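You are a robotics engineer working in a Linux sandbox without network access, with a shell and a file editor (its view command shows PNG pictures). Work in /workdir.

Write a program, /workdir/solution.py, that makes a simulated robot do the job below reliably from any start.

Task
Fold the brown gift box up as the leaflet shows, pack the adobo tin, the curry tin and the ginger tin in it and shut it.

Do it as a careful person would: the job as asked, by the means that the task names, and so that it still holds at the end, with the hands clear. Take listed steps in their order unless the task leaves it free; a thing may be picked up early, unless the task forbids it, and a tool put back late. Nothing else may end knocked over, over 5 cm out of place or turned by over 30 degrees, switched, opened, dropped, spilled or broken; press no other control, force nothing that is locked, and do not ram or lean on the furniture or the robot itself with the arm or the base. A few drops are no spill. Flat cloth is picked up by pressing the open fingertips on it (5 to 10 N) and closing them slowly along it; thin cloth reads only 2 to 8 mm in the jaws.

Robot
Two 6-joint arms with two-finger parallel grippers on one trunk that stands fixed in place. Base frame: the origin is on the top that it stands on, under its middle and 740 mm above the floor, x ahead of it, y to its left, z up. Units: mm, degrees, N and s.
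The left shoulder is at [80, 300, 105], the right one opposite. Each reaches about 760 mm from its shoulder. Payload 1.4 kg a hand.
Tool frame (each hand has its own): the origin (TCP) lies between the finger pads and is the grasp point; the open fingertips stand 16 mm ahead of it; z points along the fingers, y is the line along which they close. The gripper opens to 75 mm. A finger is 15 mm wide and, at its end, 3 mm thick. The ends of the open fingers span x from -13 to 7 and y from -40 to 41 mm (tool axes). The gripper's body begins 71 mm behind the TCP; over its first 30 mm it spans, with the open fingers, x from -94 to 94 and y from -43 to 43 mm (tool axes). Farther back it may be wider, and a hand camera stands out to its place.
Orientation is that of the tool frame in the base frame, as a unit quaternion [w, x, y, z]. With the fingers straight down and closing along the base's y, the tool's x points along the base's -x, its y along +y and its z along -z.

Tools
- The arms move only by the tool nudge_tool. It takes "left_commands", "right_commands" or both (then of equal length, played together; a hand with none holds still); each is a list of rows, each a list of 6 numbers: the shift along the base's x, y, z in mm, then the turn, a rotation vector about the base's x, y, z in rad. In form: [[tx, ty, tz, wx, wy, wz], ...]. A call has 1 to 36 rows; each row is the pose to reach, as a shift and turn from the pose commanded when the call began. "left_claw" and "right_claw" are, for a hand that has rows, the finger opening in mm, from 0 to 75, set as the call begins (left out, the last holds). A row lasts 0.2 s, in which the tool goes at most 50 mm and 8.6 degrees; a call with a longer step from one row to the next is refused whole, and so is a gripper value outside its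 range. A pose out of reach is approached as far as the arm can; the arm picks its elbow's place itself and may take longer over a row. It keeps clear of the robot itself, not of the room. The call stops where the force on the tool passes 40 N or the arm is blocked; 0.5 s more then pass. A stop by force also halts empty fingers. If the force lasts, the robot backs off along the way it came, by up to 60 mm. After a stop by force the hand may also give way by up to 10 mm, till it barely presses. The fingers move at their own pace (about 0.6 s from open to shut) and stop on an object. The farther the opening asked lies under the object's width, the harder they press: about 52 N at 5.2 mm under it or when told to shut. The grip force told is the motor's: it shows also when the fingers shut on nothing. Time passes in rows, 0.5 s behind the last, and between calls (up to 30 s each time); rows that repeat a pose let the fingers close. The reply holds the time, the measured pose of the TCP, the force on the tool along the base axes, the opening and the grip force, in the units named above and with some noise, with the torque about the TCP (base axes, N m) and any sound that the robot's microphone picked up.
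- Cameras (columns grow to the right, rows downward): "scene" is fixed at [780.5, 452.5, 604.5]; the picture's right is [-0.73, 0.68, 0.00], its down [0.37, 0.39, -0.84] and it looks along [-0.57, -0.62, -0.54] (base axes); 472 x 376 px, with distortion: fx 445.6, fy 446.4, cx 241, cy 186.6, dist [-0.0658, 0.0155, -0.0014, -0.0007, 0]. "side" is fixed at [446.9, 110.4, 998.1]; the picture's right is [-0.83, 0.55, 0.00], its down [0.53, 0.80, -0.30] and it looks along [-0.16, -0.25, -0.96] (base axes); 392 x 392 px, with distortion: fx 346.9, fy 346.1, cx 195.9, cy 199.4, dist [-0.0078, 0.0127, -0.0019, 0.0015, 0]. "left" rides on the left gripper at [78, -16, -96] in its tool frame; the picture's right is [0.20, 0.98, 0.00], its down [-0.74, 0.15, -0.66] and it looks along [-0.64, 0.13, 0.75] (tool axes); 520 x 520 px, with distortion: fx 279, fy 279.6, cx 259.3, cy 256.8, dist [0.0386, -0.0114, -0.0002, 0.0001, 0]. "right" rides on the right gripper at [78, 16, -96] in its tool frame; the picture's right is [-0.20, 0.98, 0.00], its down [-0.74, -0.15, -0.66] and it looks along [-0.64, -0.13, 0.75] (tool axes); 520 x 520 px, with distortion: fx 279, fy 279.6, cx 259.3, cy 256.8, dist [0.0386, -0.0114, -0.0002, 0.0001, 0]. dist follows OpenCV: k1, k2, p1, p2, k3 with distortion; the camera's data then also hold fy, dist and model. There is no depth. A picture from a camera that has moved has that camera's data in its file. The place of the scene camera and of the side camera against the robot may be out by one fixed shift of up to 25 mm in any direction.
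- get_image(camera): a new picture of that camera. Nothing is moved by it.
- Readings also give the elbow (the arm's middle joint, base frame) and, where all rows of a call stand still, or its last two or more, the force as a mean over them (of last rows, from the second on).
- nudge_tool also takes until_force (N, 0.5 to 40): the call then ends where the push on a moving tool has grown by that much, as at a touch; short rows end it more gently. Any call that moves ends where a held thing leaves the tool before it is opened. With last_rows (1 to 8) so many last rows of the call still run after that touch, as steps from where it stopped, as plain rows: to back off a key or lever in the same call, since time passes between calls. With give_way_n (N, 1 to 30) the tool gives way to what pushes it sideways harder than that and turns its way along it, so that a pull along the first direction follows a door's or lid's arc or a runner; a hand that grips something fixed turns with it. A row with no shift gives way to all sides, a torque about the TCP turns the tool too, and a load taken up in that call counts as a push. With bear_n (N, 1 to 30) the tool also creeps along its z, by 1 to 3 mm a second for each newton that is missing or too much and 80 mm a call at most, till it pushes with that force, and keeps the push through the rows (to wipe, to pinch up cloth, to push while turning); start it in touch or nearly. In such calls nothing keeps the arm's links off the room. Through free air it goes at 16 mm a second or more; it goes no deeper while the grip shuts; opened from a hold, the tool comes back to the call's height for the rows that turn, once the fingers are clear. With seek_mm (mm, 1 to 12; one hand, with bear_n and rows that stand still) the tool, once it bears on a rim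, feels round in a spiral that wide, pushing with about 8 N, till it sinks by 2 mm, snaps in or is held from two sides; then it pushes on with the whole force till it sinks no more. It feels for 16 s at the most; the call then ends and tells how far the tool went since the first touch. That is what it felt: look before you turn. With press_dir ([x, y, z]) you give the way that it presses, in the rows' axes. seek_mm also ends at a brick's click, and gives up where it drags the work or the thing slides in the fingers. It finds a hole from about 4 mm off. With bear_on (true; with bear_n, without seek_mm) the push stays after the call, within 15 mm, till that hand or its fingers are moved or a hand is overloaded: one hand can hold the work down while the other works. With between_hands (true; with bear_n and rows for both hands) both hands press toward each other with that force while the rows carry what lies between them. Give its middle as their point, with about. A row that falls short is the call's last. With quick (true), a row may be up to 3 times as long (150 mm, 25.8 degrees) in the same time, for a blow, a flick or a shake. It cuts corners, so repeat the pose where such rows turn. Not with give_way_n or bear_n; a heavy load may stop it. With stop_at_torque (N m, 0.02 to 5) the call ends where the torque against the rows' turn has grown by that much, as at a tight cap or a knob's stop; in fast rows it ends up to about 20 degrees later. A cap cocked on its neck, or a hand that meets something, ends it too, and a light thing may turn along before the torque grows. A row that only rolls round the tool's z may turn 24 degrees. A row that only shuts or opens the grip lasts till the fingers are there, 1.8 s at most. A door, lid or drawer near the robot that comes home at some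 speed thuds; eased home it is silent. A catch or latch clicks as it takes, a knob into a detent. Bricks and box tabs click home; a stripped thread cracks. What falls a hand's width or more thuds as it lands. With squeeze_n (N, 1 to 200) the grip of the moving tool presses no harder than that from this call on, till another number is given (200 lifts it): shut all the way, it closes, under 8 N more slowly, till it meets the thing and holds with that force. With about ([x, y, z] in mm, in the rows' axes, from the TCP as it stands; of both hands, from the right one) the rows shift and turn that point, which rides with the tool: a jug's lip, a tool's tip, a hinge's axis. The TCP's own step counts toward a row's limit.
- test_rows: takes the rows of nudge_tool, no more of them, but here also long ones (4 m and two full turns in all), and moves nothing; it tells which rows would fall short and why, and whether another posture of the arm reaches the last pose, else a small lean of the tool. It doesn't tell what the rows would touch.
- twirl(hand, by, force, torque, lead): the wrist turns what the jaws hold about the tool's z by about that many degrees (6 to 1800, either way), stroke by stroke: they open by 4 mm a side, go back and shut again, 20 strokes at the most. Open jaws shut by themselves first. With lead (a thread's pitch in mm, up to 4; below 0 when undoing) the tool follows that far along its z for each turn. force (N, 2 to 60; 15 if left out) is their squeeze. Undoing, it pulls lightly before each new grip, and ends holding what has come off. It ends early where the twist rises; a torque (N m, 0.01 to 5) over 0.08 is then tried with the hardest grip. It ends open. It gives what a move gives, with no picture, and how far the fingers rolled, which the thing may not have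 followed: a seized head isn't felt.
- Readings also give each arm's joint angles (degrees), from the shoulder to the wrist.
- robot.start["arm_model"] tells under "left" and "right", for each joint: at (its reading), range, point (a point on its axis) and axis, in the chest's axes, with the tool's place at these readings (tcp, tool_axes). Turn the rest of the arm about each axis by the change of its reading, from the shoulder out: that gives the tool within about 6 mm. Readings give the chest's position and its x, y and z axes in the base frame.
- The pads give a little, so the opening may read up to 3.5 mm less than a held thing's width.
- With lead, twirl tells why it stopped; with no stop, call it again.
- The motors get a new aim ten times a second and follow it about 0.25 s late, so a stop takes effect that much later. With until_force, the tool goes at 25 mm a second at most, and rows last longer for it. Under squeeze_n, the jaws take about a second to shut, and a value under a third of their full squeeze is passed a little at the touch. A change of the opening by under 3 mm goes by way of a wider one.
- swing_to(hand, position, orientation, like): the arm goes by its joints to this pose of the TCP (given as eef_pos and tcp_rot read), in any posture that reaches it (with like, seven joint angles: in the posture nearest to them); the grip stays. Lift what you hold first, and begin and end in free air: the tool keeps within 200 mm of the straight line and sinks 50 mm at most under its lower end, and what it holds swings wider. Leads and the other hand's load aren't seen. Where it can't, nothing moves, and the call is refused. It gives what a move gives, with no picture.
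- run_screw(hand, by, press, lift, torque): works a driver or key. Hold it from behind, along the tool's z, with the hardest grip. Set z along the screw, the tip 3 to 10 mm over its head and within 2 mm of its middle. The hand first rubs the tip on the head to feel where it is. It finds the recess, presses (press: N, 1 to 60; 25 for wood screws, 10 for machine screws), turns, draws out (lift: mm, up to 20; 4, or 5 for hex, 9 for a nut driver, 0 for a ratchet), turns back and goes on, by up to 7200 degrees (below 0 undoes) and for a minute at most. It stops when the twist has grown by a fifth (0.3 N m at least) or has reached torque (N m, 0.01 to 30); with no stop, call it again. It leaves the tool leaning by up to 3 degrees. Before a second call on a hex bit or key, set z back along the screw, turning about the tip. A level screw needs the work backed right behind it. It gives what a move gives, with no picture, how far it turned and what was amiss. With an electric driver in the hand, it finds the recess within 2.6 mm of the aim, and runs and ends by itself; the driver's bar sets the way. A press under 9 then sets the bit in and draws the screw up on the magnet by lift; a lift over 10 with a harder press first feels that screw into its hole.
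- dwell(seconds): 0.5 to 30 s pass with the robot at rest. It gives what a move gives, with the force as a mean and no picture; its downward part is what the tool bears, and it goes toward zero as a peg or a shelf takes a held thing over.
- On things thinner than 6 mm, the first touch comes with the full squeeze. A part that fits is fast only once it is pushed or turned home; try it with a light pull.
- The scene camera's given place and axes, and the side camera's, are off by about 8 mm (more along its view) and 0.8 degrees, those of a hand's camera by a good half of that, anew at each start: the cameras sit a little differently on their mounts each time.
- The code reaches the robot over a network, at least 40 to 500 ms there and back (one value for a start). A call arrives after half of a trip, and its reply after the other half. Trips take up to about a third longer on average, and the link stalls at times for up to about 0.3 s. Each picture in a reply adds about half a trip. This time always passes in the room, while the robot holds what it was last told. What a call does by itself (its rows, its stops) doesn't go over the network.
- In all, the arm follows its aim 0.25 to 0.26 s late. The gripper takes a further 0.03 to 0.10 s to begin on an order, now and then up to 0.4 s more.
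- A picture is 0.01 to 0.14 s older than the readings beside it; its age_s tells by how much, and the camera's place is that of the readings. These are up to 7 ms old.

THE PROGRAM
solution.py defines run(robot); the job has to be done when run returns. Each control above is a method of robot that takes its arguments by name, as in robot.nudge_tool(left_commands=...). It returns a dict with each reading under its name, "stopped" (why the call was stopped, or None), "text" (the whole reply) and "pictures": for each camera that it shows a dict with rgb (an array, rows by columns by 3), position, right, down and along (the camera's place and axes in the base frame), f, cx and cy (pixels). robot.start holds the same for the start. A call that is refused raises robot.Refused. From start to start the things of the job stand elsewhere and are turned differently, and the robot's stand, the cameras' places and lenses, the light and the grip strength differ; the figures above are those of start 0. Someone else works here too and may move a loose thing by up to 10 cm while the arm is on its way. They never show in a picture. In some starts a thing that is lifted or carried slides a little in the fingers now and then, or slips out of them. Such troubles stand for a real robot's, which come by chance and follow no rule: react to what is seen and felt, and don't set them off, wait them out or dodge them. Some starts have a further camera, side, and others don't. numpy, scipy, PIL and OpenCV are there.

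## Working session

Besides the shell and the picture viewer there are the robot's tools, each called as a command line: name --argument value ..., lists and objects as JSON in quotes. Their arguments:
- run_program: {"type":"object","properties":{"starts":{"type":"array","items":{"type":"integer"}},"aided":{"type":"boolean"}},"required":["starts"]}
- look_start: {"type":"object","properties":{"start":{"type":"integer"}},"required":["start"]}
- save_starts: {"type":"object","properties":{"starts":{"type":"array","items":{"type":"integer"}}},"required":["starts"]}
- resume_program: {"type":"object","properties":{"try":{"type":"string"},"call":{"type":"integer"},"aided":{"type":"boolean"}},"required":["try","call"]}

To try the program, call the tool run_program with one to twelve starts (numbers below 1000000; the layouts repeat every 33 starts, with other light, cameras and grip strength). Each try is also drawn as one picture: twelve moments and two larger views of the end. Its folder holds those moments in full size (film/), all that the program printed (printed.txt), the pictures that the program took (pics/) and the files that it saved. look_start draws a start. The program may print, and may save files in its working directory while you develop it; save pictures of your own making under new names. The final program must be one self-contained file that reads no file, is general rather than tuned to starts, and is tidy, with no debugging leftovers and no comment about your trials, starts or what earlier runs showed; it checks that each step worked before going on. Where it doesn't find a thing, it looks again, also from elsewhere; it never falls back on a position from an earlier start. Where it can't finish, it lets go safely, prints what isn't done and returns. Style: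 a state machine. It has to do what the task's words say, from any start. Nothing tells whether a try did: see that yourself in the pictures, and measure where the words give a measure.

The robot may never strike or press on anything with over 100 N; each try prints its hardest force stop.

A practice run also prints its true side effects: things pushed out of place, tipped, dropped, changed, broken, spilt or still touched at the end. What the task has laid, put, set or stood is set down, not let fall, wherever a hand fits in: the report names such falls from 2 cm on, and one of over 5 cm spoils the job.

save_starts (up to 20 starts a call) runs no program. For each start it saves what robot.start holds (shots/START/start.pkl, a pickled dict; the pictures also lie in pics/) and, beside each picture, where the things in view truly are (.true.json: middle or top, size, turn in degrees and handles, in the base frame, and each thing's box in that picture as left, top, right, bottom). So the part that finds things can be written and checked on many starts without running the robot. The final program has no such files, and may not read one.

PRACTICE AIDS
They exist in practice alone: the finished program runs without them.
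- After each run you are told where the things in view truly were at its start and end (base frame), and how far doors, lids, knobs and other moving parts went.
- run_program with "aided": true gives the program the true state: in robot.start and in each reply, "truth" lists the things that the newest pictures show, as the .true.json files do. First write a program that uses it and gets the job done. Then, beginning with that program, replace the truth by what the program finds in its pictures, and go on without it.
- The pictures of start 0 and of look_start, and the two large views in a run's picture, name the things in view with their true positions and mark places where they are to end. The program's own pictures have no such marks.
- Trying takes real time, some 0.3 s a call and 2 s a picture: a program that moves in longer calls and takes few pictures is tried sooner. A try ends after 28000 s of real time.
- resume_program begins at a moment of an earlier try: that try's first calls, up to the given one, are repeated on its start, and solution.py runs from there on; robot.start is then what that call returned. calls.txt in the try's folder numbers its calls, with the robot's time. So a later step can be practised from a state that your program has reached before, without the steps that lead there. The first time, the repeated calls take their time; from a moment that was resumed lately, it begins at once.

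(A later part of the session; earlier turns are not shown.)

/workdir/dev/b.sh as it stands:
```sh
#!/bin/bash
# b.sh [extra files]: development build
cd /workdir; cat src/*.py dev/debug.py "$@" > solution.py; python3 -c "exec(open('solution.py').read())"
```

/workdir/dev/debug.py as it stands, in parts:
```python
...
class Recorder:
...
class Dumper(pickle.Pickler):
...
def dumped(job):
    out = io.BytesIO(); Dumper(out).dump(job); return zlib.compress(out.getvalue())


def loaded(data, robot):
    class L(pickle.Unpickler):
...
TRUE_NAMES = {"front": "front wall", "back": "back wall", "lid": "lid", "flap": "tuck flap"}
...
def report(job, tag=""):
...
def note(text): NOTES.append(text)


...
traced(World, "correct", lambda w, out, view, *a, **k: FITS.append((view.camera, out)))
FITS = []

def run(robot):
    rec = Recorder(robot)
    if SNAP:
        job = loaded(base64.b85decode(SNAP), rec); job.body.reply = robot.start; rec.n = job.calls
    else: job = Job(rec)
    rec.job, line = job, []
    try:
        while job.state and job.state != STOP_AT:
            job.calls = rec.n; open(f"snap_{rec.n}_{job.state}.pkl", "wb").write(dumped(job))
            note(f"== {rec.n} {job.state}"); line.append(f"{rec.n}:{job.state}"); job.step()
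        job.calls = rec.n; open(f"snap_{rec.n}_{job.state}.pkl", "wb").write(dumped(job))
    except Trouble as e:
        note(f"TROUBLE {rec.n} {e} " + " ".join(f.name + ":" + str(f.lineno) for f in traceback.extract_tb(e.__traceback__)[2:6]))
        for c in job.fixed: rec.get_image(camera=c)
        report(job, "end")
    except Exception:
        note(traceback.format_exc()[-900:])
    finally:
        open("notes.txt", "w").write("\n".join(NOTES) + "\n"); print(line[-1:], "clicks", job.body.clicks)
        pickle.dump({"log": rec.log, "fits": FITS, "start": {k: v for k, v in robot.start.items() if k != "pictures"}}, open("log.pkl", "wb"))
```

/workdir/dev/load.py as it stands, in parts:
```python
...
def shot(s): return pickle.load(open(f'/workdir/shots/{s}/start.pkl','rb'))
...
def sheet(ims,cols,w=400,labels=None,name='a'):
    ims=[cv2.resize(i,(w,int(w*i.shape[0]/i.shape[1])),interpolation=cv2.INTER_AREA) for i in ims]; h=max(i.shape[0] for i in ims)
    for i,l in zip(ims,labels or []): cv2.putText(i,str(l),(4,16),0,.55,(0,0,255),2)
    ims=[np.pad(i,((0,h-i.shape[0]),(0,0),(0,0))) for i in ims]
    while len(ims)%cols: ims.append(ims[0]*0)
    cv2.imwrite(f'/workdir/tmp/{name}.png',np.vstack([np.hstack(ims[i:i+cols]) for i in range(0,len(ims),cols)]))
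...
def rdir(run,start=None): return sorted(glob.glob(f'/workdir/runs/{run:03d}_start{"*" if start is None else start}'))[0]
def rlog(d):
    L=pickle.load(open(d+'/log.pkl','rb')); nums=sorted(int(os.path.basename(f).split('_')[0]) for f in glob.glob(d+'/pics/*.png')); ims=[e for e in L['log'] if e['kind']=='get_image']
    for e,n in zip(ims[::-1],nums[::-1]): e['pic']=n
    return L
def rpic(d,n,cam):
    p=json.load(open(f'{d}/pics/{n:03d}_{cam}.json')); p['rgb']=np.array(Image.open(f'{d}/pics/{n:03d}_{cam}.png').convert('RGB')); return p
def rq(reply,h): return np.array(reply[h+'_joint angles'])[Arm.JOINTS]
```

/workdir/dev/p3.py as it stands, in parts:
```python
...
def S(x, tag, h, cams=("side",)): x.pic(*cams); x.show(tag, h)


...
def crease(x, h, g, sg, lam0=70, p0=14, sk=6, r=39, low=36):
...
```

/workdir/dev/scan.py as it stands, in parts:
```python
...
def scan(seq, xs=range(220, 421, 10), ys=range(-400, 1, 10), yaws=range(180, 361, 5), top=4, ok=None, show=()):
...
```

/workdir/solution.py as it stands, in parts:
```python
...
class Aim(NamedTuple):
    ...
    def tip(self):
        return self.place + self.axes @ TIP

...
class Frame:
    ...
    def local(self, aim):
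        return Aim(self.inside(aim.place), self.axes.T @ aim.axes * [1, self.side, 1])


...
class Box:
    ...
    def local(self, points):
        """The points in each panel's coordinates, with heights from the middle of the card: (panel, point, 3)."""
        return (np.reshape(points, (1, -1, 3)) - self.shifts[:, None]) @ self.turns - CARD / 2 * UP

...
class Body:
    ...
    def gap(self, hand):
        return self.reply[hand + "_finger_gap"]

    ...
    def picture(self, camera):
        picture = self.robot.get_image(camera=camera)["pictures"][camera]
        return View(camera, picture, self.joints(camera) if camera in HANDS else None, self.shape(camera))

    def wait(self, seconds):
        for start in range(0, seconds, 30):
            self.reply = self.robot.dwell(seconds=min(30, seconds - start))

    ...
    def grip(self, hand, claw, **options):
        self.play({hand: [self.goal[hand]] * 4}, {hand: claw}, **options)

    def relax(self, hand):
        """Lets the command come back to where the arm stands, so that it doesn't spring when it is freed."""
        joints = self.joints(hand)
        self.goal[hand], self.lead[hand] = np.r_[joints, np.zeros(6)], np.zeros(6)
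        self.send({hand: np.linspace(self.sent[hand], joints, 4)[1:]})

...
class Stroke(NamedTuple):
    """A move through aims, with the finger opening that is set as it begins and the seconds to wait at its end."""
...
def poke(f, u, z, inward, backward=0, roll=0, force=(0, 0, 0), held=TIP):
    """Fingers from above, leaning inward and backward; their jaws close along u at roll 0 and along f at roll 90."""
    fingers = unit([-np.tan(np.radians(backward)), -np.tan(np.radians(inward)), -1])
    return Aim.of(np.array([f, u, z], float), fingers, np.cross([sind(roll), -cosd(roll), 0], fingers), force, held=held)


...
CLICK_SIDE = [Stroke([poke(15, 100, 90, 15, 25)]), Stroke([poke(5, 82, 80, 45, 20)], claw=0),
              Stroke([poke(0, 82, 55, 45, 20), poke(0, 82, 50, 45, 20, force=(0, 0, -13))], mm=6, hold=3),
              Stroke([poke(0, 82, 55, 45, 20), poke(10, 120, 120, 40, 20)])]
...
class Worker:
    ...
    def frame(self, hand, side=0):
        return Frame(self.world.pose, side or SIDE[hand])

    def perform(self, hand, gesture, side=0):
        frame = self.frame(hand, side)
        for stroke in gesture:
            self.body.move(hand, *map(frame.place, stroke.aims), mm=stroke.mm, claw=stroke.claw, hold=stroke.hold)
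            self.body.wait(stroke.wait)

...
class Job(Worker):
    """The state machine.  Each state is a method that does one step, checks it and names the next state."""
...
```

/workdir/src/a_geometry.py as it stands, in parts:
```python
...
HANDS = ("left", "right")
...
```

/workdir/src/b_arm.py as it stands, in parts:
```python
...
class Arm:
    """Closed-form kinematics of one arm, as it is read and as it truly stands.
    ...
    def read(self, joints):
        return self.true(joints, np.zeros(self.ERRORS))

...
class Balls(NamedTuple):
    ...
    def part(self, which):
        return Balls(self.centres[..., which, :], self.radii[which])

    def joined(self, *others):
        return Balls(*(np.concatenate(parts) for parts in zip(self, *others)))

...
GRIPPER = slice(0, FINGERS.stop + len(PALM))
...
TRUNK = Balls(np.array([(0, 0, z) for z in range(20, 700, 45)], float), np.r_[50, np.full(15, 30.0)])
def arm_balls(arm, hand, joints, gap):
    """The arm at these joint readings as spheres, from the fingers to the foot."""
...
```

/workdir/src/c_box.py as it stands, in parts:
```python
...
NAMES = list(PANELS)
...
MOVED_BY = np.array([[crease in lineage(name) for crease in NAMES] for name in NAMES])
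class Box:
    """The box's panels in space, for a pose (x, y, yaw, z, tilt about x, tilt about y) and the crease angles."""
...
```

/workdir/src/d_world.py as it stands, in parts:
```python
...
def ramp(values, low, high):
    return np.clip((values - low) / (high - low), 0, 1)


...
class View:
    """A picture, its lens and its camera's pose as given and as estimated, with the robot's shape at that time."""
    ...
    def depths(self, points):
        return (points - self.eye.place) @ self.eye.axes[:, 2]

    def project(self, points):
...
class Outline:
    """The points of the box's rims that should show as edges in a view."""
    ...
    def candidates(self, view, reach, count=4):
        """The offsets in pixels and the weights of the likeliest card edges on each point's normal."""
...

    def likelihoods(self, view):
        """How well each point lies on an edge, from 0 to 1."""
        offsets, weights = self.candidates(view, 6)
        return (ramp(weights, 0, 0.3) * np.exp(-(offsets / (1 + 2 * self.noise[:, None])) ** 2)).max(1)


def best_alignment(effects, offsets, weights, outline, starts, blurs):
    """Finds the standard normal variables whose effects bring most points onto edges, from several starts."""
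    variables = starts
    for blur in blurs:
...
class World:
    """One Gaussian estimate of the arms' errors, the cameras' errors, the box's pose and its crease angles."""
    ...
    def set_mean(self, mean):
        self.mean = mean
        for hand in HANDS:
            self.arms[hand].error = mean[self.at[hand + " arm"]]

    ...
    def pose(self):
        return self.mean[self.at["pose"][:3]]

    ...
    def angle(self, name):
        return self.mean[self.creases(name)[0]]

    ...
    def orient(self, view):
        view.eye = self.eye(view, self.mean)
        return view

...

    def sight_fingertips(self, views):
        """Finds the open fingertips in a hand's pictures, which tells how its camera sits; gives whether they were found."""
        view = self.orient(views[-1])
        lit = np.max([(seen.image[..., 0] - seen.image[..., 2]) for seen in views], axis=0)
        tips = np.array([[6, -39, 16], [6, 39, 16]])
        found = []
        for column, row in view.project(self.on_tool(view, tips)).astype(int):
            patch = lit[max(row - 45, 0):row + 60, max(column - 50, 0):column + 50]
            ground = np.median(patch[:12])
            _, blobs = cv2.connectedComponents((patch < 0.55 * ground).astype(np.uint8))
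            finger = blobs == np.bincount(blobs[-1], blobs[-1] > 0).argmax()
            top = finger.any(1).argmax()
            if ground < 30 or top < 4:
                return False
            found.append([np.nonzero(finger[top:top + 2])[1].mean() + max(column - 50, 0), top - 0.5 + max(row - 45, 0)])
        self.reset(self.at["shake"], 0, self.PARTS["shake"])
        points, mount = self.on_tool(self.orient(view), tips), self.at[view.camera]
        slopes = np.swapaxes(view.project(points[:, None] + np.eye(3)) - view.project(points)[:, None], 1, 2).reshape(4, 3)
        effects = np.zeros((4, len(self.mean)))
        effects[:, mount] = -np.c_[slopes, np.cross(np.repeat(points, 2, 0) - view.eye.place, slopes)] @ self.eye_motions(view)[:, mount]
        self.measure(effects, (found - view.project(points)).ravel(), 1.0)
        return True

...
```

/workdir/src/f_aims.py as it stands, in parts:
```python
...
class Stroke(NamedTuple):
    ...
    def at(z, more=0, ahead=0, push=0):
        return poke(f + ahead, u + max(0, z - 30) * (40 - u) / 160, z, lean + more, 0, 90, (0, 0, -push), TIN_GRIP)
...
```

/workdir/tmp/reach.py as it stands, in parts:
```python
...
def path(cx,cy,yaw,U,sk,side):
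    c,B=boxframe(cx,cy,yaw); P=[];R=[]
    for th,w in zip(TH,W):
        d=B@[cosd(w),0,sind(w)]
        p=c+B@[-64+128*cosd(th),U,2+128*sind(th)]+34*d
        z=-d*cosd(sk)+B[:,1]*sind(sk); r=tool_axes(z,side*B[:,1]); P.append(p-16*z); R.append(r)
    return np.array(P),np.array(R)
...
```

```bash
cd /workdir; mkdir -p bak; cp -r src bak/src_1400; sed -n 159,175p dev/p3.py; cat > tmp/pp.py <<'E'
"""pp.py run start n1 n2 ... : sheet of pictures (by picture number), cropped about the box for fixed cameras"""
exec(open('dev/load.py').read())
run,s=int(sys.argv[1]),int(sys.argv[2]); d=rdir(run,s); L=rlog(d); S=L['start']
arms={h:Arm(S['arm_model'][h],np.array(S['chest position'])) for h in HANDS}; w=World(arms)
ims=[];labs=[]
for a in sys.argv[3:]:
    e=[e for e in L['log'] if e['n']==int(a)][0]; cam=e['args']['camera']; p=rpic(d,e['pic'],cam); im=p['rgb'][...,::-1]
    if cam not in HANDS:
        w.set_mean(e['mean']); v=w.orient(View(cam,p,None,TRUNK)); c=v.project(np.r_[w.pose[:2],30]); r=int(260*p['f']/v.depths(np.r_[w.pose[:2],30]))
        im=np.pad(im,((300,300),(300,300),(0,0)))[int(c[1])+300-r:int(c[1])+300+r,int(c[0])+300-r:int(c[0])+300+r]
    ims.append(cv2.resize(im,(500,500),interpolation=cv2.INTER_CUBIC)); labs.append(f'{a} {cam}')
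sheet(ims,min(3,len(ims)),int(os.environ.get('W',450)),labs)
E
python3 tmp/pp.py 84 5 158 159 161 168 178 179
```

```text
def tap(x, h, sg):
    c, B = x.box(); K = lambda *a, **k: poke(c, B, sg, *a, chi=0, **k)
    x.fly(h, K((-110, 170), 50, 60, 0)[:2], claw=0)
    x.go(h, K((-110, 90), 48, 60, 0), K((-75, 90), 48, 60, 0), K((-68, 90), 48, 60, 0, F=(3, 0, 0)), mm=12); S(x, "tap", h)
    x.go(h, K((-95, 90), 48, 60, 0), K((-100, 170), 50, 60, 0), mm=12); S(x, "tapped", h)


def sidegrip(c, B, sg, f=17, b=25, z=25, F=(0, 0, 0)): return poke(c, B, sg, (f, 100), z, 0, b, 0, F=F)


def click(x, h, sg, b=20):
    c, B = x.box(); K = lambda *a, **k: poke(c, B, sg, *a, chi=0, **k)
    x.go(h, K((15, 100), 90, 15, b + 5)); x.go(h, K((5, 82), 80, 45, b), claw=0)
    x.go(h, K((0, 82), 55, 45, b), K((0, 82), 50, 45, b, F=(0, 0, -13)), mm=6, hold=3); S(x, "click", h)
    x.go(h, K((0, 82), 55, 45, b), K((10, 120), 120, 40, b))
```

View /workdir/tmp/a.png

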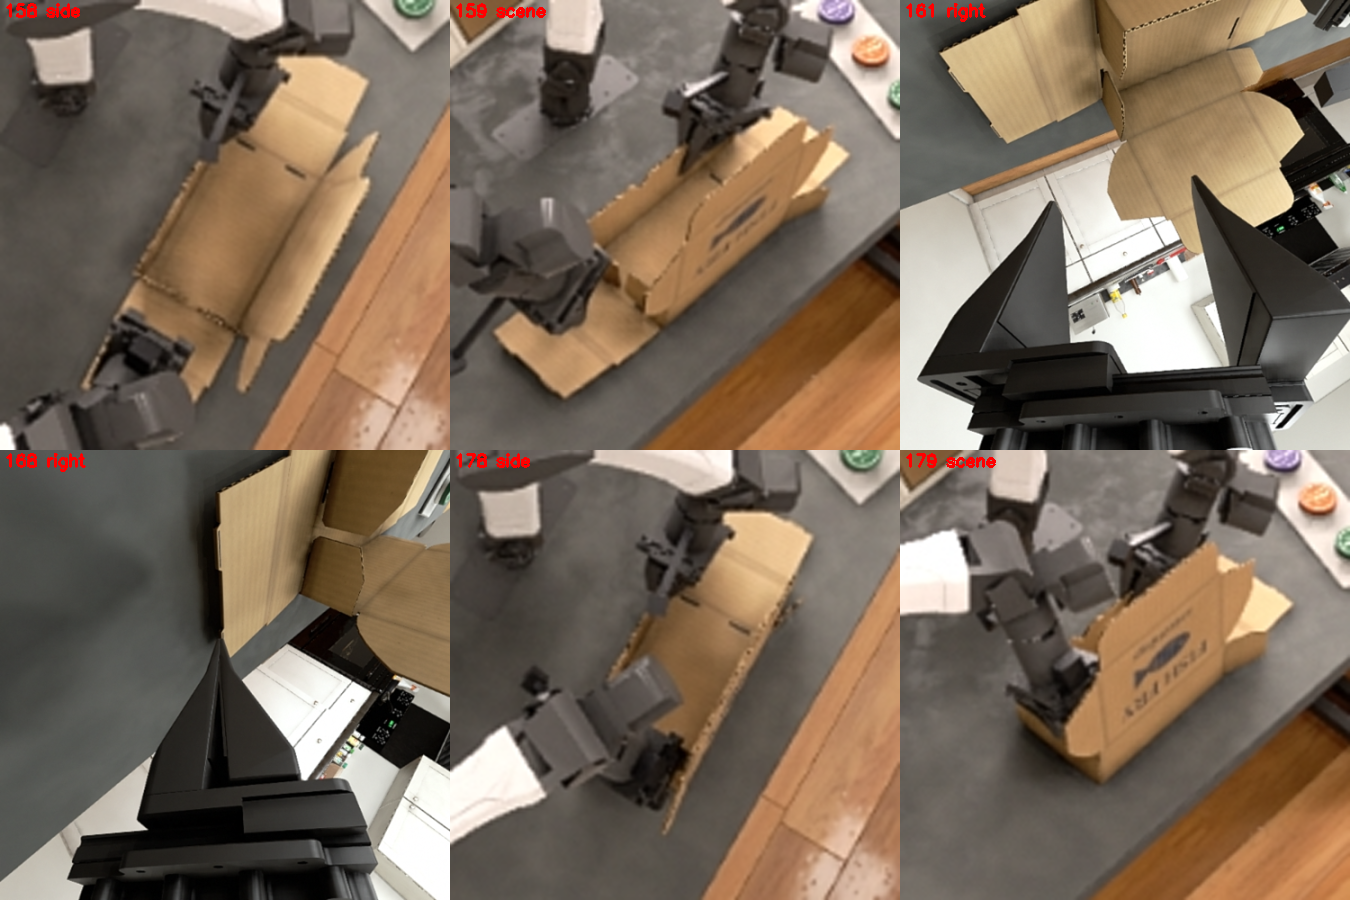

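```bash
cd /workdir; cat > dev/rs.py <<'E'
"""rs.py RUN START CALL STATE [STOP_STATE] [extra.py ...] : build solution.py that goes on at any call of a try"""
exec(open('/workdir/dev/load.py').read()); exec(open('/workdir/dev/debug.py').read())
import subprocess
run_,s,call,state=int(sys.argv[1]),int(sys.argv[2]),int(sys.argv[3]),sys.argv[4]
rest=sys.argv[5:]; extra=[a for a in rest if a.endswith('.py')]; stop=[a for a in rest if not a.endswith('.py')]
d=rdir(run_,s); snaps={int(os.path.basename(f).split('_')[1]):f for f in sorted(glob.glob(d+'/snap_*.pkl'),key=os.path.getmtime)}
n=max(k for k in snaps if k<=call); rec=Recorder.__new__(Recorder); job=loaded(open(snaps[n],'rb').read(),rec)
if n<call:
    log=[e for e in rlog(d)['log'] if e['n']<=call]
    job.body.sent,job.body.goal,job.body.lead=log[-1]['sent']; job.world.set_mean(log[-1]['mean'].copy())
    pics=[e for e in log if e['kind']=='get_image']
    if pics: job.world.covariance=pics[-1]['cov'].astype(float)
    job.body.reply=dict([e for e in log if e['kind']!='get_image'][-1]['reply'],pictures=0)
else: job.body.reply=dict(job.body.reply,pictures=0)
job.state,job.calls=state,call
open('/workdir/tmp/snap.py','w').write(f"SNAP = {base64.b85encode(dumped(job)).decode()!r}\nSTOP_AT = {stop[0] if stop else None!r}\n")
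subprocess.run(['/workdir/dev/b.sh','/workdir/tmp/snap.py',*extra]); print(os.path.basename(d),call,os.path.getsize('/workdir/solution.py'))
E
sed -i 's/job = loaded(base64.b85decode(SNAP), rec); job.body.reply = robot.start; rec.n = job.calls/job = loaded(base64.b85decode(SNAP), rec); rec.n = job.calls\n        if "left_joint angles" in robot.start: job.body.reply = robot.start\n        for k, v in DEFAULTS.items(): job.__dict__.setdefault(k, v)/; s/^FITS = \[\]/FITS, DEFAULTS = [], {}/' dev/debug.py
cat > tmp/x1.py <<'E'

def probe(self):
    hand = self.far
    def say(t):
        self.body.picture("side"); report(self, f"{t} gap {self.body.gap(hand):.1f} tip {self.frame(hand).local(self.body.pose(hand)).tip.round()}")
    self.body.wait(2); say("wait")
    self.perform(hand, [Stroke([poke(0, 100, 34, 0, 28)], claw=24), Stroke([poke(0, 100, 34, 0, 28)], claw=0, hold=6)]); say("again")
    self.perform(hand, [Stroke([poke(0, 100, 34, 0, 28, force=(0,0,4))], hold=4)]); say("pull")
    self.body.relax(hand); self.body.grip(hand, 30); self.body.picture(hand); say("open")
    self.perform(hand, CLICK_SIDE[:3]); say("press")
    self.perform(hand, CLICK_SIDE[3:]); self.body.picture(hand); say("off")
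Job.probe = probe
E
python3 dev/rs.py 84 5 177 probe tmp/x1.py; tail -3 runs/084_start5/calls.txt; cat runs/084_start5/printed.txt
```

```text
084_start5 177 149061
177 458.2 s nudge_tool
178 458.3 s get_image
179 458.4 s get_image
['128:far_side'] clicks 0
```

resume_program --try "084_start5" --call 177 --aided true

```text
start 5: the program ran to its end; ended at 477 s after 16 calls; force stops 0; side effects: gift box front is still touched; gift box right dust is still touched; gift box right inner is still touched; picture: runs/085_start5/film.png
truly, at the start (base frame, mm): brown gift box middle [264.0, 146.0, 2.0], turned 64.0 degrees; adobo tin middle [369.0, 609.0, 17.0], turned 64.0 degrees; brown gift box inside top [261.0, 148.0, 3.0], turned 64.0 degrees; curry tin middle [285.0, 635.0, 17.0], turned 73.0 degrees; ginger tin middle [201.0, 661.0, 17.0], turned 82.0 degrees; brown gift box right inner wall middle [356.0, 332.0, 2.0], turned to 0.0 degrees (shut 90.0, open 0.0); brown gift box right wall top middle [340.0, 300.0, 2.0], turned to 0.0 degrees (shut 90.0, open 0.0); brown gift box right front ear middle [407.0, 220.0, 2.0], turned to -0.0 degrees (shut 90.0, open 0.0); brown gift box right outer wall middle [324.0, 268.0, 2.0], turned to 0.0 degrees (shut 90.0, open 0.0); brown gift box right back ear middle [236.0, 304.0, 2.0], turned to 0.0 degrees (shut 90.0, open 0.0); brown gift box front wall middle [351.0, 104.0, 2.0], turned to 0.0 degrees (shut 90.0, open 0.0); brown gift box back wall middle [178.0, 189.0, 2.0], turned to -0.0 degrees (shut 90.0, open 0.0); brown gift box right lid wing middle [143.0, 336.0, 2.0], turned to 0.0 degrees (shut 90.0, open 0.0); brown gift box left front ear middle [293.0, -11.0, 2.0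], turned to -0.0 degrees (shut 90.0, open 0.0); brown gift box lid middle [93.0, 231.0, 2.0], turned to 0.0 degrees (shut 90.0, open 0.0); brown gift box left outer wall middle [204.0, 24.0, 2.0], turned to 0.0 degrees (shut 90.0, open 0.0)
truly, at the end (base frame, mm): brown gift box middle [320.0, 249.0, 2.0], turned -88.0 degrees; adobo tin middle [369.0, 609.0, 17.0], turned 64.0 degrees; brown gift box inside top [324.0, 249.0, 3.0], turned -88.0 degrees; curry tin middle [285.0, 635.0, 17.0], turned 73.0 degrees; ginger tin middle [201.0, 661.0, 17.0], turned 82.0 degrees; brown gift box right inner wall middle [323.0, 142.0, 65.0], turned to 74.6 degrees (shut 90.0, open 0.0); brown gift box right front ear middle [287.0, 152.0, 33.0], turned to 96.4 degrees (shut 90.0, open 0.0); brown gift box right back ear middle [361.0, 158.0, 35.0], turned to 104.0 degrees (shut 90.0, open 0.0); brown gift box right wall top middle [324.0, 110.0, 59.0], turned to 44.1 degrees (shut 90.0, open 0.0); brown gift box right outer wall middle [324.0, 128.0, 28.0], turned to 55.5 degrees (shut 90.0, open 0.0); brown gift box front wall middle [256.0, 247.0, 34.0], turned to 89.6 degrees (shut 90.0, open 0.0); brown gift box left outer wall middle [316.0, 385.0, 2.0], turned to 0.6 degrees (shut 90.0, open 0.0); brown gift box right lid wing middle [396.0, 136.0, 130.0], turned to -9.3 degrees (shut 90.0, open 0.0); brown gift box back wall middle [386.0, 251.0, 34.0], turned to 85.7 degrees (shut 90.0, open 0.0); brown gift box lid middle [389.0, 251.0, 129.0], turned to 4.1 degrees (shut 90.0, open 0.0); brown gift box left wall top middle [315.0, 421.0, 2.0], turned to 1.2 degrees (shut 90.0, open 0.0)
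truly, parts that move: brown gift box right inner wall turns from 90 (shut) to 0 (open) degrees: 0 at the start, 0 to 110.9 on the way, 74.6 at the end; brown gift box right wall top turns from 90 (shut) to 0 (open) degrees: 0 at the start, -0.1 to 98.3 on the way, 44.1 at the end; brown gift box right front ear turns from 90 (shut) to 0 (open) degrees: -0 at the start, -0 to 157.1 on the way, 96.4 at the end; brown gift box right outer wall turns from 90 (shut) to 0 (open) degrees: 0 at the start, -0.1 to 90.4 on the way, 55.5 at the end; brown gift box right back ear turns from 90 (shut) to 0 (open) degrees: 0 at the start, -35.1 to 154.1 on the way, 104 at the end; brown gift box front wall turns from 90 (shut) to 0 (open) degrees: 0 at the start, -1.6 to 92.9 on the way, 89.6 at the end; brown gift box back wall turns from 90 (shut) to 0 (open) degrees: -0 at the start, -0.2 to 149.9 on the way, 85.7 at the end; brown gift box right lid wing turns from 90 (shut) to 0 (open) degrees: 0 at the start, -25.6 to 6.3 on the way, -9.3 at the end
['177:probe'] clicks 0
```

```bash
cd /workdir; cat runs/085_start5/notes.txt; ls runs/085_start5/pics; python3 - <<'E'
exec(open('dev/load.py').read())
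fs=sorted(glob.glob('runs/085_start5/pics/*.png'))[-8:]
print(fs)
sheet([cv2.imread(f) for f in fs],4,350,[os.path.basename(f) for f in fs])
L=rlog(rdir(85,5))
for e in L['log']:
    t={x['name'][15:]:x.get('now') for x in e['reply'].get('truth',[])}
    print(e['n'],e['kind'],e['reply'].get('right_finger_gap'),e['reply'].get('right_grasp_force'),[t.get(k) for k in ('right outer wall','right wall top','right inner wall','right back ear','right front ear','back wall','front wall')])
E
```

```text
== 177 probe
179 wait gap 17.3 tip [ -2. 100.  34.] 308,259,272 e-12,9,0 fr=88/90 ba=86/88 lbe=-18 lw=5 rfe=95/90 rbe=95/90 ro=0/90 rt=-0/83 ri=-0/82 rw=1/-7
182 again gap 8.8 tip [ -2. 104.  35.] 308,259,272 e-12,9,0 rt=-0/69 ri=-0/111
184 pull gap 8.7 tip [ -4. 104.  37.] 308,259,272 e-13,9,0
188 open gap 29.6 tip [ -5. 102.  35.] 308,259,272 e-12,9,0 ri=-0/90
   STOP 191 stopped in row 13 (right hand): the arm was blocked; the commanded pose is now the measured one
TROUBLE 191 stopped in row 13 (right hand): the arm was blocked; the commanded pose is now the measured one probe:1946 perform:1357 move:928 play:887
193 end 308,259,272 e-12,10,0 rfe=95/96 rbe=95/104 ro=0/56 rt=-0/44 ri=-0/75
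213_side.json
213_side.png
217_side.json
217_side.png
219_side.json
219_side.png
222_right.json
222_right.png
223_side.json
223_side.png
227_side.json
227_side.png
228_scene.json
228_scene.png
['runs/085_start5/pics/213_side.png', 'runs/085_start5/pics/217_side.png', 'runs/085_start5/pics/219_side.png', 'runs/085_start5/pics/222_right.png', 'runs/085_start5/pics/223_side.png', 'runs/085_start5/pics/227_side.png', 'runs/085_start5/pics/228_scene.png']
178 dwell 17.3 46.5 [90.4, 83.1, 82.3, 90.0, 90.0, 88.5, 89.6]
179 get_image None None [90.4, 83.1, 82.4, 90.0, 90.0, 88.5, 89.6]
180 nudge_tool 24.2 1.3 [88.7, 85.1, 73.6, 89.5, 89.5, 88.5, 89.6]
181 nudge_tool 8.8 53.5 [90.3, 69.2, 110.8, 89.9, 89.9, 88.5, 89.6]
182 get_image None None [90.3, 69.2, 110.8, 89.9, 89.9, 88.5, 89.6]
183 nudge_tool 8.7 53.6 [90.3, 69.1, 110.9, 89.9, 89.9, 88.5, 89.6]
184 get_image None None [90.3, 69.1, 110.9, 89.9, 89.9, 88.5, 89.6]
185 nudge_tool 8.7 53.9 [90.4, 69.2, 110.9, 89.9, 89.9, 88.5, 89.6]
186 nudge_tool 29.6 0.1 [88.4, 69.7, 89.7, 89.5, 89.5, 88.5, 89.6]
187 get_image None None [88.4, 69.7, 89.7, 89.5, 89.5, 88.5, 89.6]
188 get_image None None [88.4, 69.7, 89.6, 89.5, 89.5, 88.5, 89.6]
189 nudge_tool 29.6 0.0 [51.7, 53.9, 62.1, 89.1, 89.2, None, 89.6]
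190 nudge_tool 0.2 41.2 [51.7, 54.9, 63.5, 91.6, 90.0, None, 89.6]
191 nudge_tool 0.2 40.8 [55.6, 43.0, 75.8, 103.9, 96.4, 85.7, 89.6]
192 get_image None None [55.5, 43.5, 75.2, 104.0, 96.4, 85.7, 89.6]
193 get_image None None [55.5, 43.9, 74.8, 104.0, 96.4, 85.7, 89.6]
```

View /workdir/tmp/a.png

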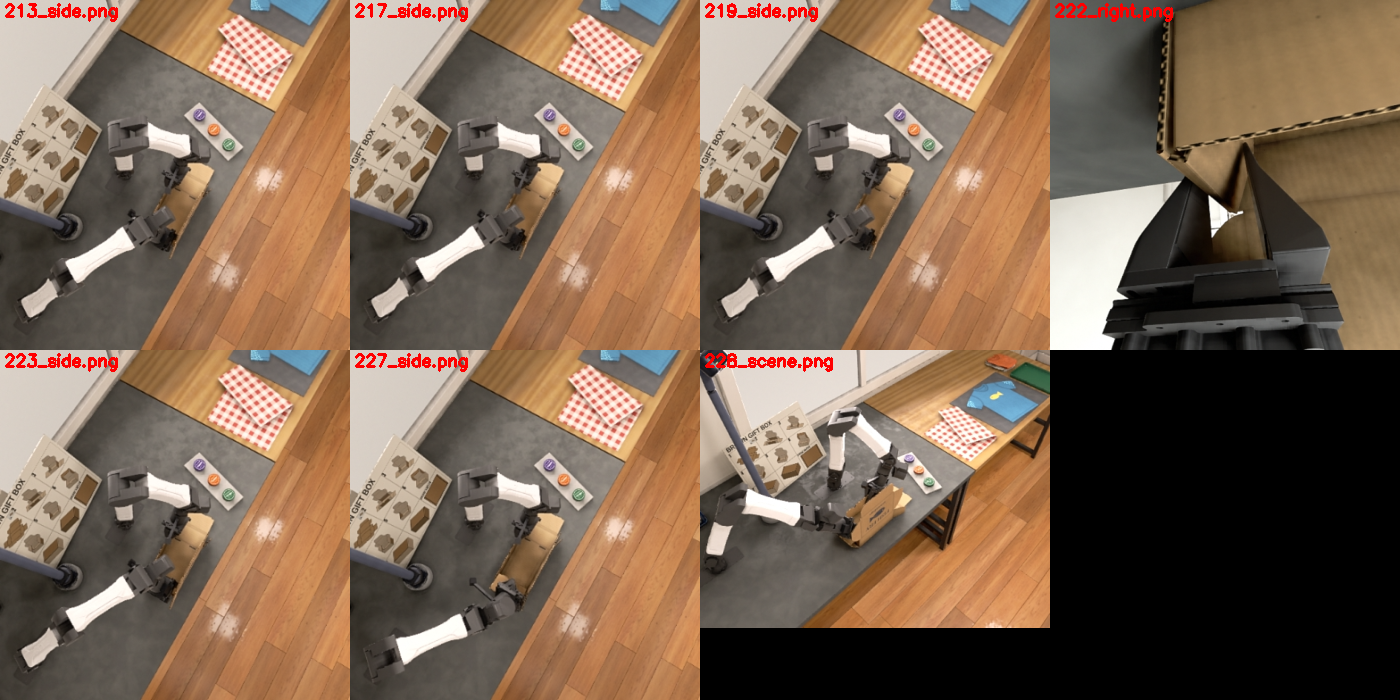

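```bash
cd /workdir; for r in 056 057 058 059 060; do echo "--- $r"; grep -E "shut|drag|click|145|heard" runs/${r}_*/printed.txt | cut -c1-260; done
```

```text
--- 056
145 ram l tip=[ -2.  -66.3  31.5] err=[1.9 9.7 6.5] rot=[ 3.  0. -1.] gap=65 box 303,-257,2 y-92 t0 bw=75 fw=89 lbe=138 lfe=146 llw=1 l=1 rbe=-10 rfe=1
178 u145 l tip=[   6.3 -142.9   86.7] err=[-0.7  0.9  1.7] rot=[1. 1. 0.] gap=0 box 303,-254,2 y-93 t0 bw=84 fw=90 lbe=91 lfe=94 liw=4 llw=1 low=64 lwt=5 l=1 rbe=-10 rfe=1 row=1 rwt=1
202 145 l tip=[  3.9 -87.   21.9] err=[ 3.9  3.  -8.1] rot=[ 0. -1. -0.] gap=34 box 303,-254,2 y-93 t0 bw=86 fw=90 lbe=90 lfe=90 liw=55 llw=1 low=89 lwt=98 rbe=-10 rfe=1 row=1 rwt=1
206 shut l tip=[  2.7 -96.2  17.9] err=[ 2.7  2.8 -8.1] rot=[ 1. -1. -0.] gap=19 box 303,-254,2 y-93 t0 bw=86 fw=90 lbe=90 lfe=90 liw=93 llw=1 low=89 lwt=77 rbe=-10 rfe=1 row=1 rwt=1
--- 057
--- 058
   !! 211 ['heard: click, click']
212 drag l tip=[   6.5 -100.1    2.9] err=[  7.3  -2.1 -17.1] rot=[-1. -1. -0.] gap=10 box 304,-252,2 y-92 t0 bw=86 fw=89 lbe=90 lfe=90 liw=98 llw=1 low=90 lwt=82 rbe=-10 rfe=1 rwt=1
--- 059
281 145 r tip=[-0.8 86.1 30.2] err=[ 0.1 -3.5  0.2] rot=[-1. -0. -1.] gap=34 box 382,-169,2 y-114 t0 bw=85 fw=84 lbe=90 lfe=90 liw=94 llw=1 low=90 lwt=86 l=-2 rbe=98 rfe=90 riw=58 row=89 rwt=90
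284 shut r tip=[-1.4 97.2 29.6] err=[-0.9 -2.7  3.6] rot=[-0.  0.  0.] gap=8 box 383,-168,2 y-114 t0 bw=85 fw=84 lbe=90 lfe=90 liw=94 llw=1 low=90 lwt=86 l=-2 rbe=98 rfe=90 riw=108 row=90 rwt=72
288 drag r tip=[ 4.9 98.6 27.4] err=[ 4.9 -1.4  1.4] rot=[-0. -1.  0.] gap=9 box 383,-169,2 y-114 t0 bw=85 fw=84 lbe=90 lfe=90 liw=94 llw=1 low=90 lwt=86 l=-1 rbe=98 rfe=90 riw=106 row=90 rwt=74
--- 060
   !! 295 ['heard: click, click']
296 click r tip=[ 2.3 79.8 54.4] err=[ 2.3 -2.2  4.4] rot=[-1. -1.  0.] gap=0 box 382,-168,2 y-115 t0 bw=85 fw=84 lbe=90 lfe=90 liw=94 llw=1 low=90 lwt=86 l=-1 rbe=90 rfe=90 riw=91 row=90 rwt=88
```

```bash
cd /workdir; cat > tmp/x1.py <<'E'

def probe(self):
    hand = self.far
    def say(t):
        self.body.picture("side"); T = self.body.robot.truth
        note(f"{self.body.robot.n} {t} gap {self.body.gap(hand):.1f} F {self.body.reply[hand+'_grasp_force']} tip {self.frame(hand).local(self.body.pose(hand)).tip.round()} {[T[hand+k]['now'] for k in (' outer wall',' wall top',' inner wall')]}")
    self.body.grip(hand, 0, squeeze_n=8, hold=3); say("light")
    self.perform(hand, [Stroke([poke(0, 100, 26, 0, 28, force=(0,0,-13))], mm=4, hold=3)]); say("drag")
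    self.body.grip(hand, 0, squeeze_n=20, hold=3); say("20")
    self.perform(hand, [Stroke([poke(0, 100, 15, 0, 28, force=(0,0,-20))], mm=4, hold=3)]); say("drag")
    self.body.relax(hand); self.body.grip(hand, 30, squeeze_n=200); say("open")
    self.perform(hand, CLICK_SIDE[:2]); say("over")
    self.perform(hand, CLICK_SIDE[2:3]); say("press")
    self.perform(hand, CLICK_SIDE[3:]); self.body.picture(hand); say("off")
Job.probe = probe
E
python3 dev/rs.py 85 5 181 probe tmp/x1.py; sed -n 175,184p runs/085_start5/calls.txt
```

```text
085_start5 181 149353
175 453.5 s nudge_tool
176 456.1 s nudge_tool
177 458.2 s nudge_tool
178 460.8 s dwell
179 460.8 s get_image
180 462.1 s nudge_tool
181 464.4 s nudge_tool
182 464.5 s get_image
183 466.3 s nudge_tool
184 466.3 s get_image
```

resume_program --try "085_start5" --call 181 --aided true

```text
start 5: the program ran to its end; ended at 486 s after 19 calls; force stops 0; side effects: gift box front is still touched; picture: runs/086_start5/film.png
truly, at the start (base frame, mm): brown gift box middle [264.0, 146.0, 2.0], turned 64.0 degrees; adobo tin middle [369.0, 609.0, 17.0], turned 64.0 degrees; brown gift box inside top [261.0, 148.0, 3.0], turned 64.0 degrees; curry tin middle [285.0, 635.0, 17.0], turned 73.0 degrees; ginger tin middle [201.0, 661.0, 17.0], turned 82.0 degrees; brown gift box right inner wall middle [356.0, 332.0, 2.0], turned to 0.0 degrees (shut 90.0, open 0.0); brown gift box right wall top middle [340.0, 300.0, 2.0], turned to 0.0 degrees (shut 90.0, open 0.0); brown gift box right front ear middle [407.0, 220.0, 2.0], turned to -0.0 degrees (shut 90.0, open 0.0); brown gift box right outer wall middle [324.0, 268.0, 2.0], turned to 0.0 degrees (shut 90.0, open 0.0); brown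 gift box right back ear middle [236.0, 304.0, 2.0], turned to 0.0 degrees (shut 90.0, open 0.0); brown gift box front wall middle [351.0, 104.0, 2.0], turned to 0.0 degrees (shut 90.0, open 0.0); brown gift box back wall middle [178.0, 189.0, 2.0], turned to -0.0 degrees (shut 90.0, open 0.0); brown gift box right lid wing middle [143.0, 336.0, 2.0], turned to 0.0 degrees (shut 90.0, open 0.0); brown gift box left front ear middle [293.0, -11.0, 2.0], turned to -0.0 degrees (shut 90.0, open 0.0); brown gift box lid middle [93.0, 231.0, 2.0], turned to 0.0 degrees (shut 90.0, open 0.0); brown gift box left outer wall middle [204.0, 24.0, 2.0], turned to 0.0 degrees (shut 90.0, open 0.0)
truly, at the end (base frame, mm): brown gift box middle [321.0, 250.0, 2.0], turned -88.0 degrees; adobo tin middle [369.0, 609.0, 17.0], turned 64.0 degrees; brown gift box inside top [325.0, 250.0, 3.0], turned -88.0 degrees; curry tin middle [285.0, 635.0, 17.0], turned 73.0 degrees; ginger tin middle [201.0, 661.0, 17.0], turned 82.0 degrees; brown gift box left front ear middle [252.0, 376.0, 33.0], turned to 0.6 degrees (shut 90.0, open 0.0); brown gift box front wall middle [256.0, 248.0, 34.0], turned to 89.6 degrees (shut 90.0, open 0.0); brown gift box right wall top middle [324.0, 150.0, 66.0], turned to 91.8 degrees (shut 90.0, open 0.0); brown gift box right lid wing middle [393.0, 136.0, 130.0], turned to -8.8 degrees (shut 90.0, open 0.0); brown gift box left outer wall middle [316.0, 386.0, 2.0], turned to 0.6 degrees (shut 90.0, open 0.0); brown gift box right outer wall middle [324.0, 146.0, 34.0], turned to 89.6 degrees (shut 90.0, open 0.0); brown gift box right inner wall middle [324.0, 153.0, 34.0], turned to 87.6 degrees (shut 90.0, open 0.0); brown gift box right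 front ear middle [289.0, 148.0, 33.0], turned to 89.6 degrees (shut 90.0, open 0.0); brown gift box left wall top middle [314.0, 422.0, 2.0], turned to 1.2 degrees (shut 90.0, open 0.0); brown gift box back wall middle [386.0, 252.0, 34.0], turned to 87.8 degrees (shut 90.0, open 0.0); brown gift box lid middle [386.0, 252.0, 129.0], turned to 3.5 degrees (shut 90.0, open 0.0)
truly, parts that move: brown gift box right inner wall turns from 90 (shut) to 0 (open) degrees: 0 at the start, 0 to 110.8 on the way, 87.6 at the end; brown gift box right wall top turns from 90 (shut) to 0 (open) degrees: 0 at the start, 0 to 93 on the way, 91.8 at the end; brown gift box right front ear turns from 90 (shut) to 0 (open) degrees: -0 at the start, -0 to 90 on the way, 89.6 at the end; brown gift box right outer wall turns from 90 (shut) to 0 (open) degrees: 0 at the start, 0 to 90.4 on the way, 89.6 at the end; brown gift box right back ear turns from 90 (shut) to 0 (open) degrees: 0 at the start, 0 to 0 on the way, 0 at the end; brown gift box front wall turns from 90 (shut) to 0 (open) degrees: 0 at the start, 0 to 89.6 on the way, 89.6 at the end; brown gift box back wall turns from 90 (shut) to 0 (open) degrees: -0 at the start, -0 to 88.5 on the way, 87.8 at the end; brown gift box right lid wing turns from 90 (shut) to 0 (open) degrees: 0 at the start, -10.1 to 0 on the way, -8.8 at the end
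['181:probe'] clicks 2
```

```bash
cd /workdir; cat runs/086_start5/notes.txt
```

```text
== 181 probe
183 light gap 9.1 F 8.4 tip [ -3. 104.  35.] [90.3, 69.4, 110.6]
   !! 184 heard: click, click
185 drag gap 9.4 F 11.4 tip [  2. 105.  18.] [90.3, 81.4, 98.9]
187 20 gap 9.3 F 18.4 tip [  2. 105.  18.] [90.3, 81.4, 98.9]
189 drag gap 9.3 F 20.4 tip [  3. 105.  10.] [90.4, 81.4, 98.9]
192 open gap 30.2 F 0.0 tip [ -2. 105.  15.] [89.6, 81.2, 98.1]
195 over gap 0.1 F 41.4 tip [ 6. 84. 74.] [89.6, 81.2, 98.1]
197 press gap 0.1 F 41.1 tip [ 5. 84. 49.] [90.0, 93.0, 87.4]
200 off gap 0.1 F 40.9 tip [  9. 120. 119.] [89.6, 91.8, 87.6]
```

```bash
cd /workdir
python3 - <<'E'
import re
p='/workdir/src/d_world.py'; s=open(p).read()
s=s.replace('''    def likelihoods(self, view):
        """How well each point lies on an edge, from 0 to 1."""
        offsets, weights = self.candidates(view, 6)
        return (ramp(weights, 0, 0.3) * np.exp(-(offsets / (1 + 2 * self.noise[:, None])) ** 2)).max(1)
''','''    def likelihoods(self, view):
        """How well each point lies on an edge, from 0 to 1."""
        offsets, weights = self.candidates(view, 6)
        return (ramp(weights, 0, 0.3) * np.exp(-(offsets / (1 + 2 * self.noise[:, None])) ** 2)).max(1)

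    def evidence(self, view):
        """Counts the points that lie on an edge against those that don't."""
        return (self.likelihoods(view) - 0.35) @ (np.where(self.free, 1, 0.6) / np.maximum(self.millimetres, 1)) if len(self.points) else 0
''')
s=s.replace('''    def sight_fingertips(self''','''    def scan(self, views, name, angles):
        """The evidence in these views for each of these angles of a crease."""
        moved, creases = np.flatnonzero(MOVED_BY[:, NAMES.index(name)]), self.mean[self.at["creases"]]
        boxes = [Box(self.mean[self.at["pose"]], np.where(np.array(NAMES) == name, angle, creases)) for angle in angles]
        return np.sum([[Outline(view, box, moved).evidence(view) for box in boxes] for view in map(self.orient, views)], axis=0)

    def sight_fingertips(self''')
open(p,'w').write(s)
E
cat > tmp/sc.py <<'E'
exec(open('dev/load.py').read()); exec(open('dev/debug.py').read())
def scene(run,s,call,count=3):
    d=rdir(run,s); L=rlog(d); S=shot(s%33) if 'arm_model' not in L['start'] else L['start']
    arms={h:Arm(S['arm_model'][h],np.array(S['chest position'])) for h in HANDS}; w=World(arms)
    log=[e for e in L['log'] if e['n']<=call]; nxt=[e for e in L['log'] if e['n']>call]
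    w.set_mean((nxt[0] if nxt else log[-1])['mean'].copy()); views=[]; T={}; last=None
    pics=[e['n'] for e in log if e['kind']=='get_image'][-count:]
    for e in log:
        if e['kind']!='get_image': last=e['reply']
        for t in e['reply'].get('truth') or []: T[t['name'][15:]]=t.get('now')
        if e['n'] in pics:
            c=e['args']['camera']
            balls=TRUNK.joined(*[arm_balls(arms[h],h,rq(last,h),last[h+'_finger_gap']).part(GRIPPER if h==c else slice(None)) for h in HANDS])
            views.append(View(c,rpic(d,e['pic'],c),rq(last,c) if c in HANDS else None,balls)); w.covariance=e['cov'].astype(float)
    return w,views,T
if __name__=='__main__':
  A=np.arange(-60,131,2.5)
  for run,s,call,names in [(84,6,103,['left back ear','right back ear','left front ear','front','left outer']),(84,1,149,['left back ear','left front ear','back']),(84,5,161,['right back ear','right front ear','back']),(84,5,132,['right back ear','left back ear','right front ear']),(84,1,132,['left back ear','left front ear']),(84,1,77,['front','left front ear'])]:
    w,views,T=scene(run,s,call); print(run,s,call,[v.camera for v in views])
    for n in names:
        t=time.time(); e=w.scan(views,n,A); o=np.argsort(-e); second=[i for i in o if abs(A[i]-A[o[0]])>12][0]
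        print(f'   {n}: true {T.get(TRUE_NAMES[n])} est {w.angle(n):.0f} scan {A[o[0]]} ({e[o[0]]:.1f}) next {A[second]} ({e[second]:.1f})  {time.time()-t:.1f}s')
E
OMP_NUM_THREADS=1 python3 tmp/sc.py
```

```text
84 6 103 ['side', 'scene', 'left']
   left back ear: true -40.0 est -1 scan -42.5 (17.4) next 15.0 (0.2)  0.2s
   right back ear: true 0.7 est -8 scan -7.5 (4.0) next -42.5 (3.4)  0.2s
   left front ear: true 37.5 est 47 scan 40.0 (9.8) next 27.5 (3.1)  0.2s
   front: true 35.6 est 41 scan 42.5 (36.0) next 107.5 (17.2)  0.3s
   left outer: true 15.2 est -0 scan 15.0 (31.0) next 27.5 (3.5)  0.3s
84 1 149 ['side', 'scene', 'left']
   left back ear: true -41.5 est 114 scan 2.5 (2.5) next -40.0 (2.1)  0.2s
   left front ear: true 91.6 est 94 scan 95.0 (2.7) next 107.5 (0.6)  0.2s
   back: true 85.0 est 92 scan 90.0 (25.5) next -60.0 (-7.7)  0.5s
84 5 161 ['side', 'scene', 'right']
   right back ear: true 91.6 est 95 scan 95.0 (6.4) next 82.5 (3.7)  0.2s
   right front ear: true 94.2 est 95 scan 97.5 (1.0) next -55.0 (0.4)  0.1s
   back: true 76.6 est 86 scan 80.0 (48.8) next 95.0 (-1.1)  0.5s
84 5 132 ['side', 'scene', 'left']
   right back ear: true -17.4 est -20 scan -20.0 (16.0) next -32.5 (0.5)  0.2s
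   left back ear: true -17.4 est -17 scan -17.5 (8.5) next 90.0 (0.4)  0.1s
   right front ear: true 37.8 est 46 scan 42.5 (10.1) next 55.0 (3.6)  0.2s
84 1 132 ['side', 'scene', 'left']
   left back ear: true -41.5 est 5 scan -37.5 (9.1) next 90.0 (-0.3)  0.1s
   left front ear: true 33.9 est 46 scan 35.0 (4.1) next 47.5 (1.2)  0.1s
84 1 77 ['side', 'scene', 'right']
   front: true 30.6 est 31 scan 30.0 (50.8) next -12.5 (-2.6)  0.3s
   left front ear: true 48.5 est 47 scan 45.0 (11.3) next 57.5 (4.7)  0.2s
```

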